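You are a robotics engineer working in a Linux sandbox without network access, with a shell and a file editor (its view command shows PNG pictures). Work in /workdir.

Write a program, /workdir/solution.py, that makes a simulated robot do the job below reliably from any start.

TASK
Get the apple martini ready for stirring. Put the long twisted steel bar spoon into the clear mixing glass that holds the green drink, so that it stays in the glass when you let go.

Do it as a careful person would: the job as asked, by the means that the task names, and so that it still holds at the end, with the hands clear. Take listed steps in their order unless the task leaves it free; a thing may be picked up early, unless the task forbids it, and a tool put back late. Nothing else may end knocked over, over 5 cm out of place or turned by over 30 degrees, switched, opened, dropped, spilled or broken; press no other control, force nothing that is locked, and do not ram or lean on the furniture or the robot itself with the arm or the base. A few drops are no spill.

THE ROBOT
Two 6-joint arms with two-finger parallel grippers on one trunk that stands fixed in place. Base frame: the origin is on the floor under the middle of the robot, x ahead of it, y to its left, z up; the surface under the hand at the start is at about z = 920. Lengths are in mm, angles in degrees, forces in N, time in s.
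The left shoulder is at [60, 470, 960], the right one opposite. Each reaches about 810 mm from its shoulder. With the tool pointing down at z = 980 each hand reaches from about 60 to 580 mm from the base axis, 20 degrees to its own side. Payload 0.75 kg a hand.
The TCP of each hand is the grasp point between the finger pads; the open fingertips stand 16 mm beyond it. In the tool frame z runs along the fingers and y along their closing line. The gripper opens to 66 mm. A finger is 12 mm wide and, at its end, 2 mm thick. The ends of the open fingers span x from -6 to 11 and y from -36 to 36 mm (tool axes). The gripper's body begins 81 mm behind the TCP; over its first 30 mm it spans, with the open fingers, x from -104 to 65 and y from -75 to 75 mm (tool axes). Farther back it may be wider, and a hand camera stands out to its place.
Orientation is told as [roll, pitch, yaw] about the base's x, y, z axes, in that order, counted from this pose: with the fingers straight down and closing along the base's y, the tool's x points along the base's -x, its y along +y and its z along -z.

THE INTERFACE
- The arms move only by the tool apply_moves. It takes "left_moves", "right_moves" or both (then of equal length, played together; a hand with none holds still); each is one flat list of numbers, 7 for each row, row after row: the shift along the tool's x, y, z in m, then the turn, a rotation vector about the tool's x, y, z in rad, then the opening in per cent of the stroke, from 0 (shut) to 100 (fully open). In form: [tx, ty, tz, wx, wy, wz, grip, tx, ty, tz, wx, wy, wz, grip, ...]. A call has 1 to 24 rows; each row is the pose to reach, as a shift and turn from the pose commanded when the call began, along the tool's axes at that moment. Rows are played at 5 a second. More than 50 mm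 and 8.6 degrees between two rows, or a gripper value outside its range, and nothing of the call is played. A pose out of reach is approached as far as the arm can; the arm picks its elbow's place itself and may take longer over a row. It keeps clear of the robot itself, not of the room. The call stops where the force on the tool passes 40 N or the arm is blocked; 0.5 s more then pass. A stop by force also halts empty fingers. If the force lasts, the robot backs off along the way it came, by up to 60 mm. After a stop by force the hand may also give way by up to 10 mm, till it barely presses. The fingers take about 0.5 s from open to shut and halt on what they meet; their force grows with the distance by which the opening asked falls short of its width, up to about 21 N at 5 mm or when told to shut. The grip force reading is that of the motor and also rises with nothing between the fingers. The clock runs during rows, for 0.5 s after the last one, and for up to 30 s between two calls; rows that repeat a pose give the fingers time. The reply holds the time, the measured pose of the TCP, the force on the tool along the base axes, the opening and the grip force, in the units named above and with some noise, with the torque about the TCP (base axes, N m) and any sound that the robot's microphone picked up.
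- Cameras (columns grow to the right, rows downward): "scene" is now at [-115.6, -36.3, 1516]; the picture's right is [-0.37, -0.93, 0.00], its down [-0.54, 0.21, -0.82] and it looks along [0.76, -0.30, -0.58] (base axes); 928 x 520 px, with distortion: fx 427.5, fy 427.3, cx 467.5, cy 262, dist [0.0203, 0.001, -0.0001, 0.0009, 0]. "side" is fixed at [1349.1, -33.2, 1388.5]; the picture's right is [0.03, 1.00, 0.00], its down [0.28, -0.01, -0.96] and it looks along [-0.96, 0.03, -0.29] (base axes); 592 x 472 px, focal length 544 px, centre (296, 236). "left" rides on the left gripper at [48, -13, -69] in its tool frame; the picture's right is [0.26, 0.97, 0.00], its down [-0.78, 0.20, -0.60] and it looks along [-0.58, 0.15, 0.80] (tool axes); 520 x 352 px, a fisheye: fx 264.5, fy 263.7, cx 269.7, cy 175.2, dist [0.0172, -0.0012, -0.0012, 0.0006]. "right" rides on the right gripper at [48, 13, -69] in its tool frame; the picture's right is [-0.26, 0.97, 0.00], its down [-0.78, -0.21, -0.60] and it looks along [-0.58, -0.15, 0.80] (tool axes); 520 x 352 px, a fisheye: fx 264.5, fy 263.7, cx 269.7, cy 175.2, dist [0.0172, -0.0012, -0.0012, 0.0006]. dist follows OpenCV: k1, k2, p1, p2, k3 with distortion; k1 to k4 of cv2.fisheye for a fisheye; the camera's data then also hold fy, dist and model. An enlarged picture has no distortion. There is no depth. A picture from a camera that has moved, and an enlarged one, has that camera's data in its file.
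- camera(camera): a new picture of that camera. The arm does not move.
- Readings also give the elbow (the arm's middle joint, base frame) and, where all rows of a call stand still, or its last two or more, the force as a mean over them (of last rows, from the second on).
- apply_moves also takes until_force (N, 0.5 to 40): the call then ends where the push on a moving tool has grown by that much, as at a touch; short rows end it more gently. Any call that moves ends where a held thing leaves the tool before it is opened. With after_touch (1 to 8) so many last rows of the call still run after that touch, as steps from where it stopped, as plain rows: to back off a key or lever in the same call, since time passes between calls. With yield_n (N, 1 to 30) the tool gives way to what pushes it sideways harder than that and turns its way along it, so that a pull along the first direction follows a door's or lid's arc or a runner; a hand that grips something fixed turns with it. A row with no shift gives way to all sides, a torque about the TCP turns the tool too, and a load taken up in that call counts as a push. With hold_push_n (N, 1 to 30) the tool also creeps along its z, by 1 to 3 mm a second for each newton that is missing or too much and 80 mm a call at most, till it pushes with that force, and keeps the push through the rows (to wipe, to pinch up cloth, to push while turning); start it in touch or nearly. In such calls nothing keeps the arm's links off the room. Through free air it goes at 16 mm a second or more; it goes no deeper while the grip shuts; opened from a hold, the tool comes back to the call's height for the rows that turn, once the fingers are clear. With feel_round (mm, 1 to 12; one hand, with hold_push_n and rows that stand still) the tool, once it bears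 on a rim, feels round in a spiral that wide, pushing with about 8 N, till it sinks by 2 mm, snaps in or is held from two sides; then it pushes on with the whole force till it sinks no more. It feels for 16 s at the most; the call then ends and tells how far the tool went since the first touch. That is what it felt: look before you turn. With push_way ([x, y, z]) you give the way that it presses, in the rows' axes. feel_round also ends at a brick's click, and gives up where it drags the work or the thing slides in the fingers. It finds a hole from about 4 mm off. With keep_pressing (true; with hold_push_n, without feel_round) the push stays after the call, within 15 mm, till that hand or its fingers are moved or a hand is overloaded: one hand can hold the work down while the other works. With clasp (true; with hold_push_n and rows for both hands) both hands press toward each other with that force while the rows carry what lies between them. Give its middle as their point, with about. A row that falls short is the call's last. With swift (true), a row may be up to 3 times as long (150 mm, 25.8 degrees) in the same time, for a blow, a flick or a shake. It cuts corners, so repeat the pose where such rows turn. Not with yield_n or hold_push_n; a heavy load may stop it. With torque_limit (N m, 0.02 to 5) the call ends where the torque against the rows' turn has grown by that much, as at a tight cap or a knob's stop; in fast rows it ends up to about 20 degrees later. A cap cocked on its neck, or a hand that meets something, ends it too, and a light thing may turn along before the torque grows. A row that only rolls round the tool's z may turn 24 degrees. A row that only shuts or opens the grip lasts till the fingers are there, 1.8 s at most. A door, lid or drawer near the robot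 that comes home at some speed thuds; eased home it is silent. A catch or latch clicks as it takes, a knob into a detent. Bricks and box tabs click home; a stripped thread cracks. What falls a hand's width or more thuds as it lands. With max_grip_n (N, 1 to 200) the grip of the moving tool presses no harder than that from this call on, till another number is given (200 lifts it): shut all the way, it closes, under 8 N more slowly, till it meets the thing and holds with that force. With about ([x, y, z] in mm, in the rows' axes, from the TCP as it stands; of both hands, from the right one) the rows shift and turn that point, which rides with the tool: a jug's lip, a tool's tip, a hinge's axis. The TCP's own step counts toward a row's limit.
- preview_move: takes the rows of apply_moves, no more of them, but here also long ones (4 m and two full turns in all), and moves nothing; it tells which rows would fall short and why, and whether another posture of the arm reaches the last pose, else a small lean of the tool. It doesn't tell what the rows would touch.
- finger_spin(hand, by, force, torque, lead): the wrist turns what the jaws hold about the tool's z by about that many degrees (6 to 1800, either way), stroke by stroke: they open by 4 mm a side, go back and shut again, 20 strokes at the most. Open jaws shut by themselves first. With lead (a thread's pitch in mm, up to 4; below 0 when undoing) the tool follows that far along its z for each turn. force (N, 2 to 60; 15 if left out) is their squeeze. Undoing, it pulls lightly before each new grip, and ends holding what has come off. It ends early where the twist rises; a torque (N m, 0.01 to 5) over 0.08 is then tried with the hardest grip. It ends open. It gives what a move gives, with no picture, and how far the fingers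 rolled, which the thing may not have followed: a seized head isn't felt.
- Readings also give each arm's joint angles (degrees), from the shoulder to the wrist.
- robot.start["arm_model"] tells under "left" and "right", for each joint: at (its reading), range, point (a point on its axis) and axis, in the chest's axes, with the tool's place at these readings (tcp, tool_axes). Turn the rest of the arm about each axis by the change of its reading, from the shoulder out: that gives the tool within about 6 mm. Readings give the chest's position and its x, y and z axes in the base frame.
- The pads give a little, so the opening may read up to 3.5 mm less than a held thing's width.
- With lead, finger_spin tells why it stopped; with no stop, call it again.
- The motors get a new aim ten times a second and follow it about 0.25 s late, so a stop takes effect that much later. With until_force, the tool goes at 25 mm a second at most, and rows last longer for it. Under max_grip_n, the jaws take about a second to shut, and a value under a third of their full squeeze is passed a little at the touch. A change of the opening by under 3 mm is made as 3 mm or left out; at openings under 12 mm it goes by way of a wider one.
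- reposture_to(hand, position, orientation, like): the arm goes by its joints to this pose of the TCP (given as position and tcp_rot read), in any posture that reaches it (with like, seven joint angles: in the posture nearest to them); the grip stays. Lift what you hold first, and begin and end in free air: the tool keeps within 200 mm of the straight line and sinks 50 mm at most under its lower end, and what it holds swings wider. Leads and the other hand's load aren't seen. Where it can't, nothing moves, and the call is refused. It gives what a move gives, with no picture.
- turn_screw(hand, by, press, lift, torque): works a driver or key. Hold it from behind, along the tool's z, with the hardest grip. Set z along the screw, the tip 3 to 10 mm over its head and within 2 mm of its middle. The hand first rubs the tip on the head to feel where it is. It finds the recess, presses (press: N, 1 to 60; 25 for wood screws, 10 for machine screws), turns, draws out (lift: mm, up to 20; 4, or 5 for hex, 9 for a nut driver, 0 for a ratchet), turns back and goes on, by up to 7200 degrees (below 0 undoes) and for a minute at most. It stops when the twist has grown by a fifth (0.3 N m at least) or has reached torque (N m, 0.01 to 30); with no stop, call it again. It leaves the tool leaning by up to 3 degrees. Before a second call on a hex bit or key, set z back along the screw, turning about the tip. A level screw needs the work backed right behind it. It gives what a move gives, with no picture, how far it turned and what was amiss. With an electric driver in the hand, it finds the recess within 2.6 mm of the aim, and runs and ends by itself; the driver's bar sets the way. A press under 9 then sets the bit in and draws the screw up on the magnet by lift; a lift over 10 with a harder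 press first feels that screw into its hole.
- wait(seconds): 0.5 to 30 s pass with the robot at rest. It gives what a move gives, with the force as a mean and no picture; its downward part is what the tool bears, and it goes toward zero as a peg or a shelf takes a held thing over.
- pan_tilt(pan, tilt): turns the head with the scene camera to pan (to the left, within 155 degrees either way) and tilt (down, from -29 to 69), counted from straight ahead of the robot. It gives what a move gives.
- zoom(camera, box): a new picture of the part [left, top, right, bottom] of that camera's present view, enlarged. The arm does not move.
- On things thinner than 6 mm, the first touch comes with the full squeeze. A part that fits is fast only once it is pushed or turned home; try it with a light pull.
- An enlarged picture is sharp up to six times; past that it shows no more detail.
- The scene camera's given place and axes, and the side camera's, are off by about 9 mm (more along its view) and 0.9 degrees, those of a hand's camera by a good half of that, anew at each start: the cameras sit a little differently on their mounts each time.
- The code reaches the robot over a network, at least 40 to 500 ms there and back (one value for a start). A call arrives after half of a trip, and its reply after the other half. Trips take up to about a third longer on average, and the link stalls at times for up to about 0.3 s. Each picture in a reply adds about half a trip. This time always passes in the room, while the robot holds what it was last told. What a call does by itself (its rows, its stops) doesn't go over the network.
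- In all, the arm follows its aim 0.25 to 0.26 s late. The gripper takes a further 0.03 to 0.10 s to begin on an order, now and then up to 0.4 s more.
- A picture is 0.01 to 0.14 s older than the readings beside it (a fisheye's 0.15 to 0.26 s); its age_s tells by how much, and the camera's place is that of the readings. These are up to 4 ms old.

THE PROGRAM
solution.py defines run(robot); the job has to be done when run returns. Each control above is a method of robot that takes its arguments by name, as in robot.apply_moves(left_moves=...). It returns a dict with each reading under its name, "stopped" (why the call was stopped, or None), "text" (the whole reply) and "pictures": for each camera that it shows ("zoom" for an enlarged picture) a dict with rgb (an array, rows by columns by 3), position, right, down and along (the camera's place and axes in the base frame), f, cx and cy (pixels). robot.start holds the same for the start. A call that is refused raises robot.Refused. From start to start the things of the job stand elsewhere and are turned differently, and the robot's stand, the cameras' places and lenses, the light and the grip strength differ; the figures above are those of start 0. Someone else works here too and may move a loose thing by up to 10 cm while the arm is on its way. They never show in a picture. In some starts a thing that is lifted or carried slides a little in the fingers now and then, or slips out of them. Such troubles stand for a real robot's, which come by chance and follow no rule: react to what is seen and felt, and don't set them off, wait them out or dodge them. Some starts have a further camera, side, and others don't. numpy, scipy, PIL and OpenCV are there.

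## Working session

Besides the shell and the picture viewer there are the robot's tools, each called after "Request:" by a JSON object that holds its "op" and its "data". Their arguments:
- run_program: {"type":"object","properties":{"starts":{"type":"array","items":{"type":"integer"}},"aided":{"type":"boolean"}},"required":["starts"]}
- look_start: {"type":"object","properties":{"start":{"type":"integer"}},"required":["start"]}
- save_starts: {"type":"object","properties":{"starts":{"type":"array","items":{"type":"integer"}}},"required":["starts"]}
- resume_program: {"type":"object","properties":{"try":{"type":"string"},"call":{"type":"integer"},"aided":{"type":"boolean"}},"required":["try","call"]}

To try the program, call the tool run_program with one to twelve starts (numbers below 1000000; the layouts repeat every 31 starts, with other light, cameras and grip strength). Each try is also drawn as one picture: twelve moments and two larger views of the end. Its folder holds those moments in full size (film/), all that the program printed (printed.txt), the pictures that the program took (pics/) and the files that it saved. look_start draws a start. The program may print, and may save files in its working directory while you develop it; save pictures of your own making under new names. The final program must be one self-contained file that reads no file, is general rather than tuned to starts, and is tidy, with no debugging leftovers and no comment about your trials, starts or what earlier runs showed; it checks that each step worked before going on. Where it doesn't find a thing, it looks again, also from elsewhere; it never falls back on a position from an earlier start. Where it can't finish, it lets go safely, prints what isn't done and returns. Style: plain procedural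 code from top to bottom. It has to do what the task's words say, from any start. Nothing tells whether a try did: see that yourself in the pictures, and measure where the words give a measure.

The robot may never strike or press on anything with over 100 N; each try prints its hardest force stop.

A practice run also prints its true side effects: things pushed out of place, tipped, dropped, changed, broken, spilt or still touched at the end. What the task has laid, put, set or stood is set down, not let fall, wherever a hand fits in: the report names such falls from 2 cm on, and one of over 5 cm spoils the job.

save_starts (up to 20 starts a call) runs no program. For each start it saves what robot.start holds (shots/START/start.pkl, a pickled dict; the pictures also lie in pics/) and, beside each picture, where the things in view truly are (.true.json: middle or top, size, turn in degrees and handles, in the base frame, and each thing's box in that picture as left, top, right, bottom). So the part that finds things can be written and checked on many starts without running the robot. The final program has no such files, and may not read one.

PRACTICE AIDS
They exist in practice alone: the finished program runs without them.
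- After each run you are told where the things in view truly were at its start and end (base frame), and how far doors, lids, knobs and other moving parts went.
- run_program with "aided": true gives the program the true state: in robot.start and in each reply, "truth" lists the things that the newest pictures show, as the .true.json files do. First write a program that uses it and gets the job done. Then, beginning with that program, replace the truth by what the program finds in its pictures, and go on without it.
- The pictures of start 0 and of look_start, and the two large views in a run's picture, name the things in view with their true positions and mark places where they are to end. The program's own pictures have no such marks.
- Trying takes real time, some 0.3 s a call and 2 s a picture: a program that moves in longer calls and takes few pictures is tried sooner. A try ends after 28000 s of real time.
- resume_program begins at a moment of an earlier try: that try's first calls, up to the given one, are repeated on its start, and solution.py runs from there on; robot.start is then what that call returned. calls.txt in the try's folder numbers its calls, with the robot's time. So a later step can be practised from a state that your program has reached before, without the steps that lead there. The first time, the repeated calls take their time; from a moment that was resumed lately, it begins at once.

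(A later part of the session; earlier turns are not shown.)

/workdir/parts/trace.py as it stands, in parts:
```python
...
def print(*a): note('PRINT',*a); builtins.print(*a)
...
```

View /workdir/retry_cmp.png

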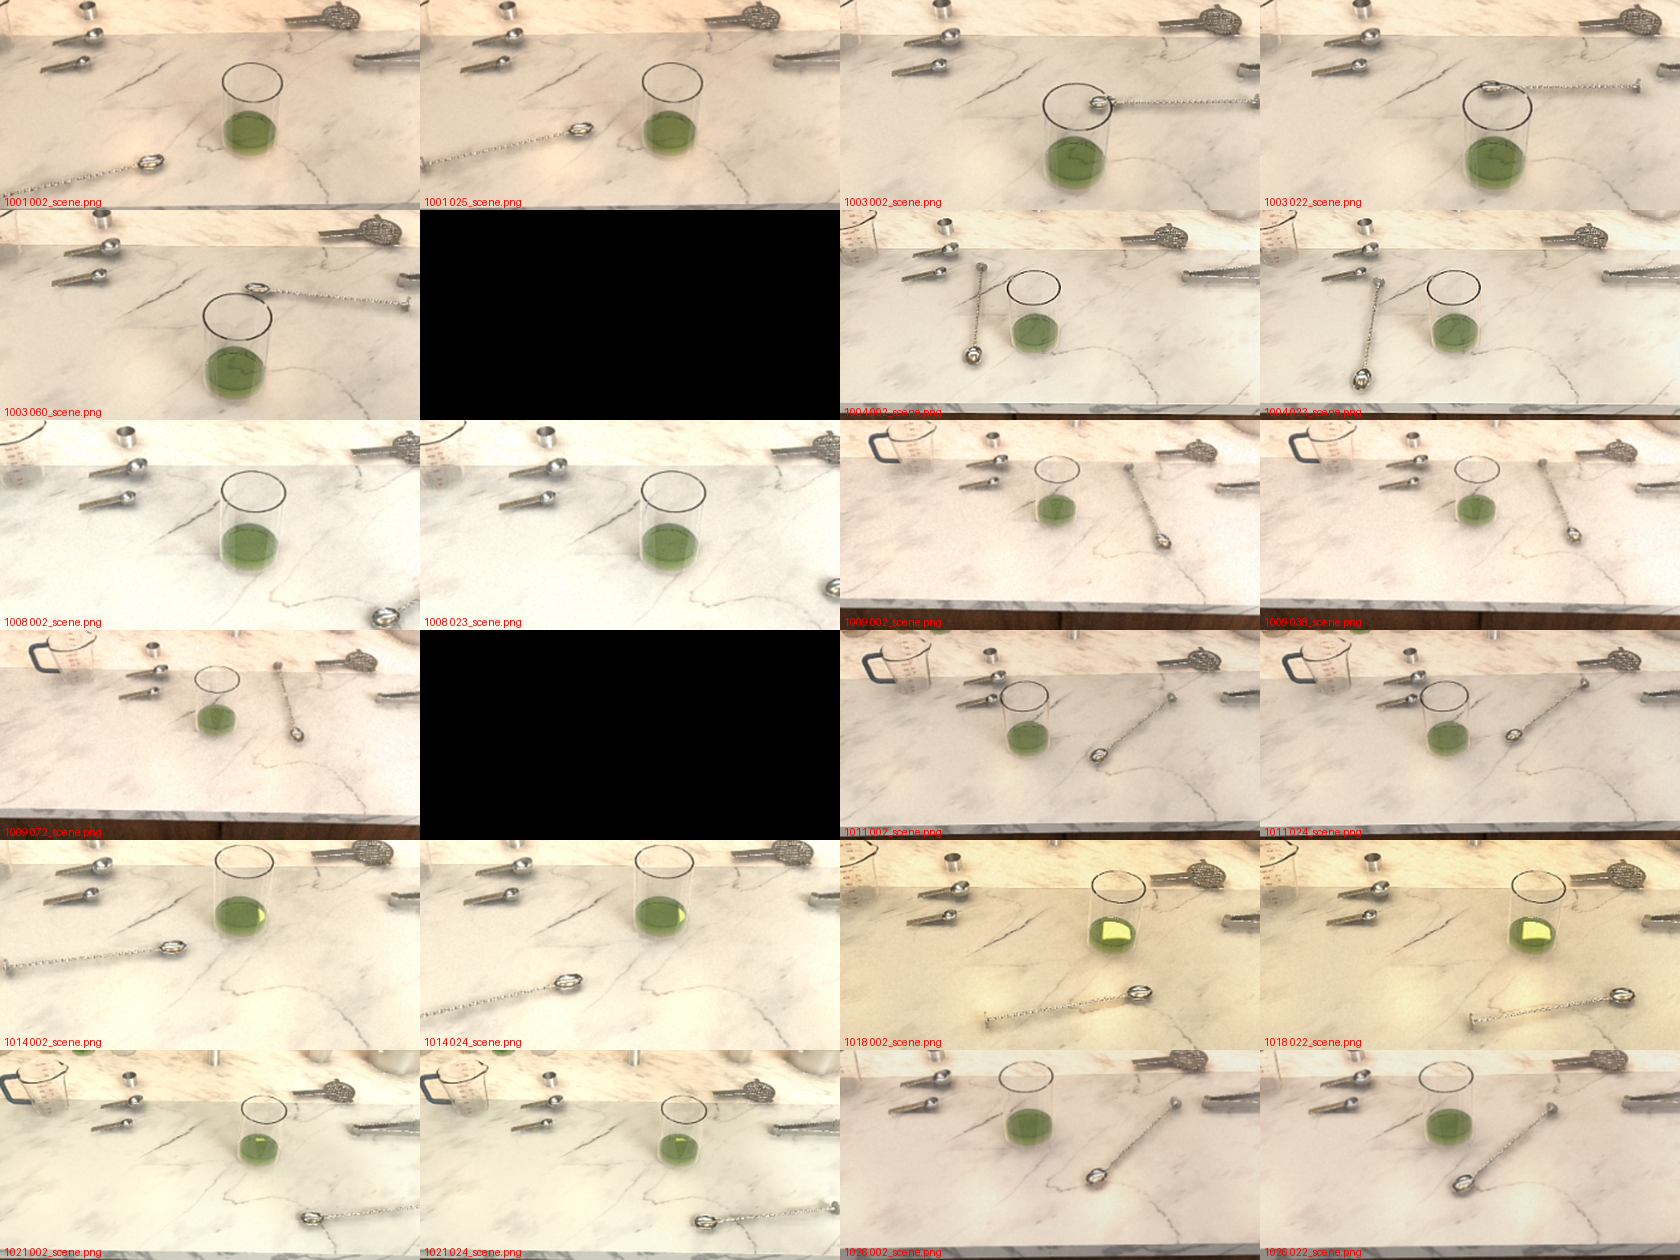

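View /workdir/runs/018_start1020/film.png

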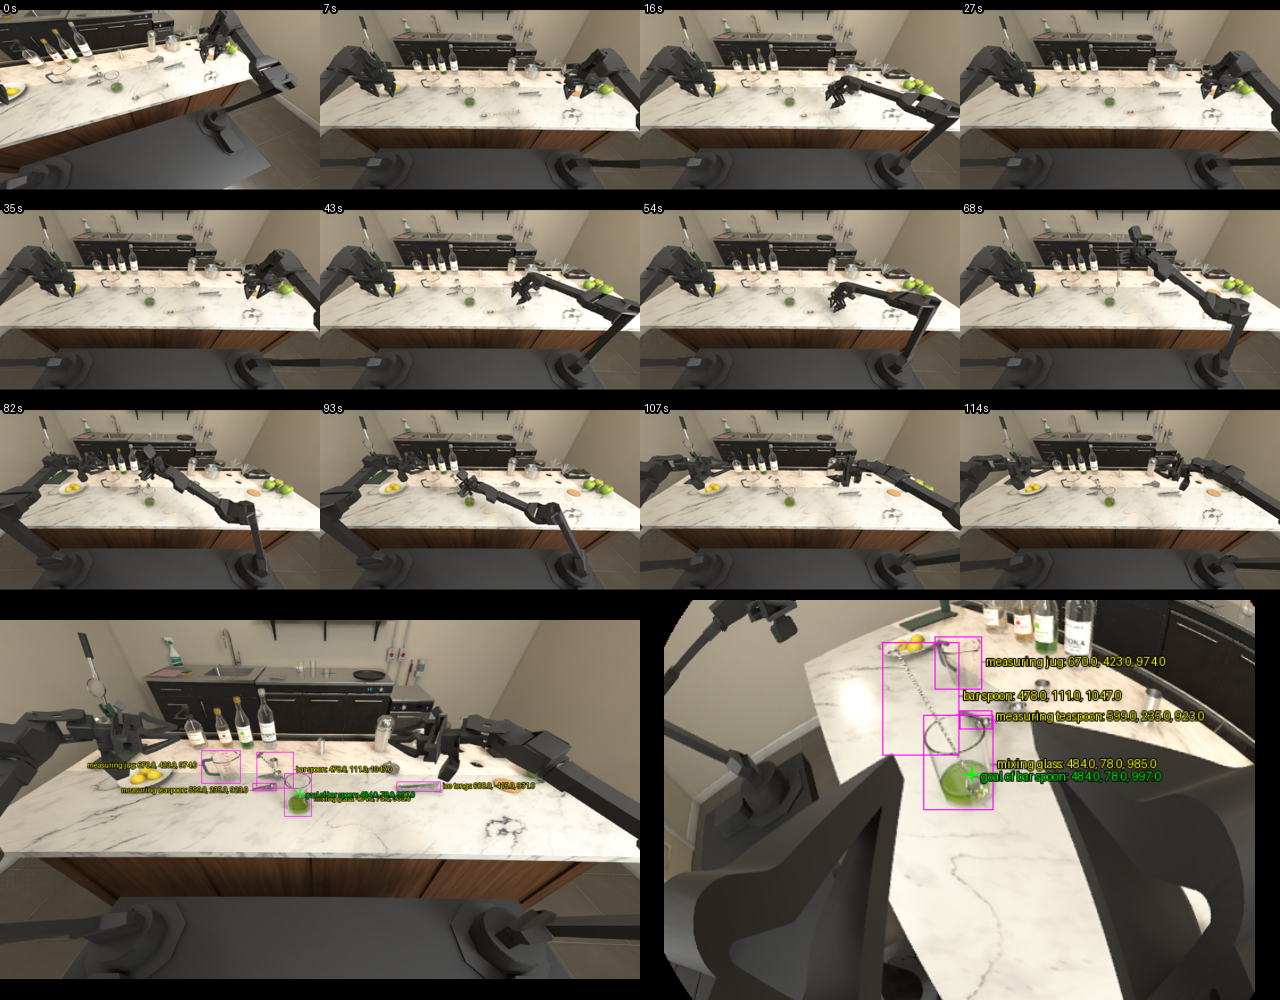

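View /workdir/runs/019_start1034/film.png

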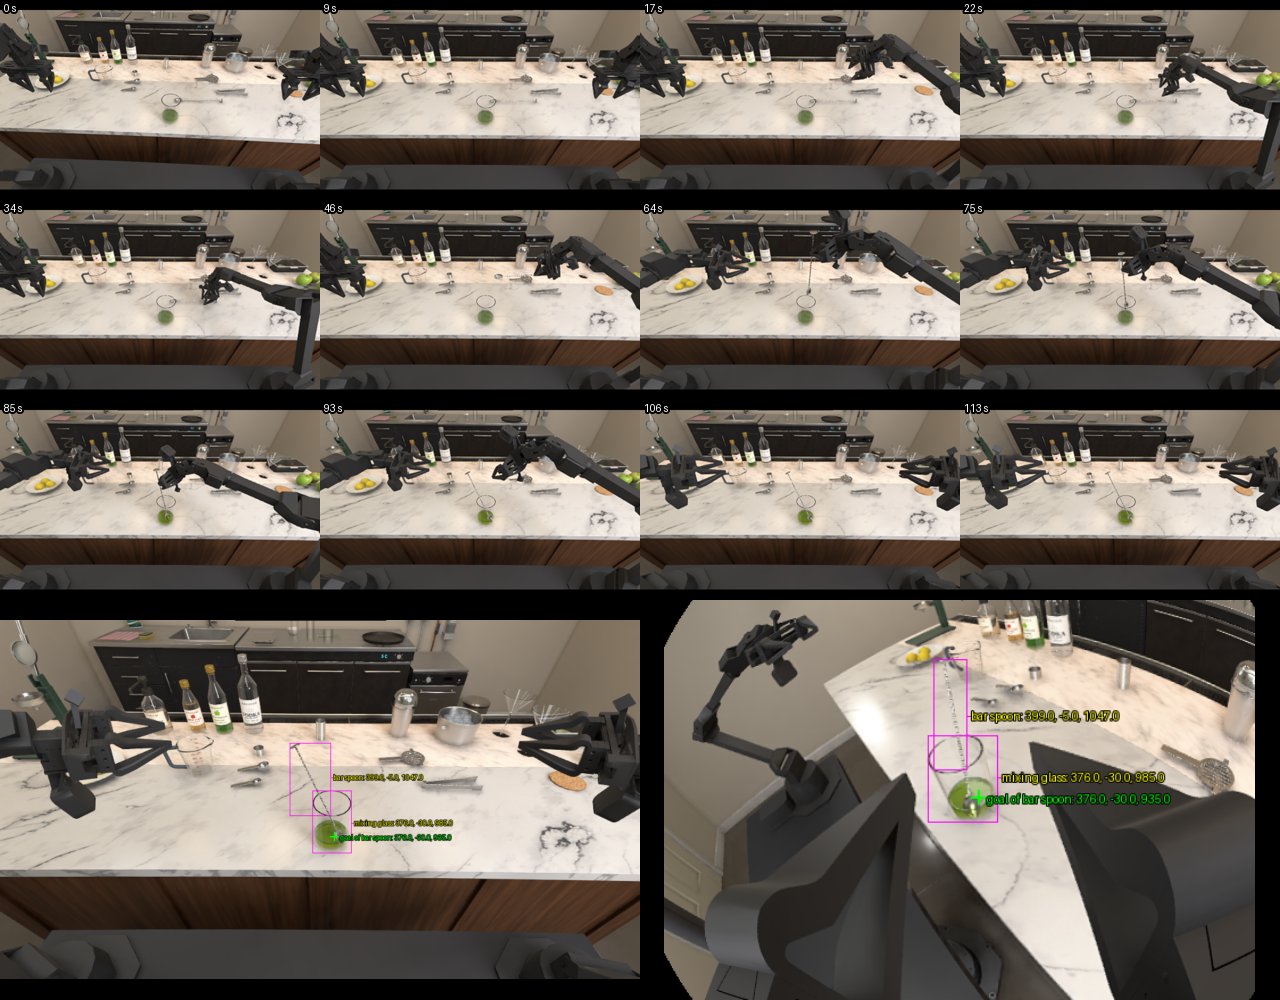

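```bash
cd /workdir && ls runs/018_start1020 runs/018_start1020/film; ls runs/018_start1020/pics | head; python3 - <<'E'
import glob
from PIL import Image
f=sorted(glob.glob('runs/018_start1020/film/*'))
f=[x for x in f if x.endswith(('png','jpg'))]
im=Image.new('RGB',(1400,350))
for i,k in enumerate((1,3)):
    a=Image.open(f[k]); print(f[k],a.size); s=a.size[0]/928
    im.paste(a.crop([int(v*s) for v in (340,210,690,385)]).resize((700,350),Image.LANCZOS),(700*i,0))
im.save('cmp1020.png')
E
md5sum solution.py runs/017_start1000/solution.py runs/019_start1035/solution.py; grep -nE "open\(|truth|pickle|imread|imwrite|\.save\(|^import|^from" solution.py
```

```text
runs/018_start1020:
calls.txt
film
film.png
pics
printed.txt
solution.py

runs/018_start1020/film:
00_0s.png
01_7s.png
02_16s.png
03_27s.png
04_35s.png
05_43s.png
06_54s.png
07_68s.png
08_82s.png
09_93s.png
10_107s.png
11_114s.png
000_left.json
000_left.png
000_right.json
000_right.png
000_scene.json
000_scene.png
000_side.json
000_side.png
002_scene.json
002_scene.png
runs/018_start1020/film/01_7s.png (640, 400)
runs/018_start1020/film/03_27s.png (640, 400)
9323ebdb46a290676e9a1fd5eb523ef0  solution.py
9323ebdb46a290676e9a1fd5eb523ef0  runs/017_start1000/solution.py
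9323ebdb46a290676e9a1fd5eb523ef0  runs/019_start1035/solution.py
7:import itertools
9:import cv2
10:import numpy as np
11:from scipy import optimize
12:from scipy.spatial.transform import Rotation
```

View /workdir/cmp1020.png

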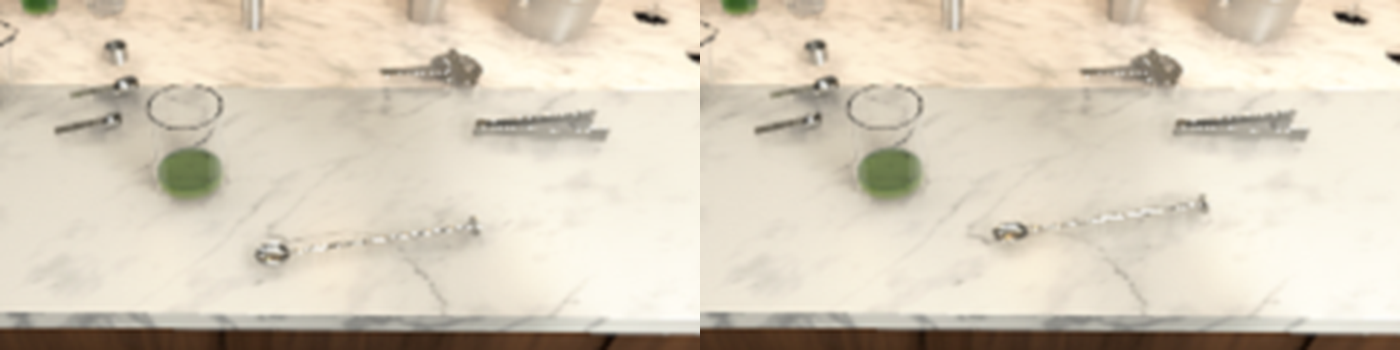

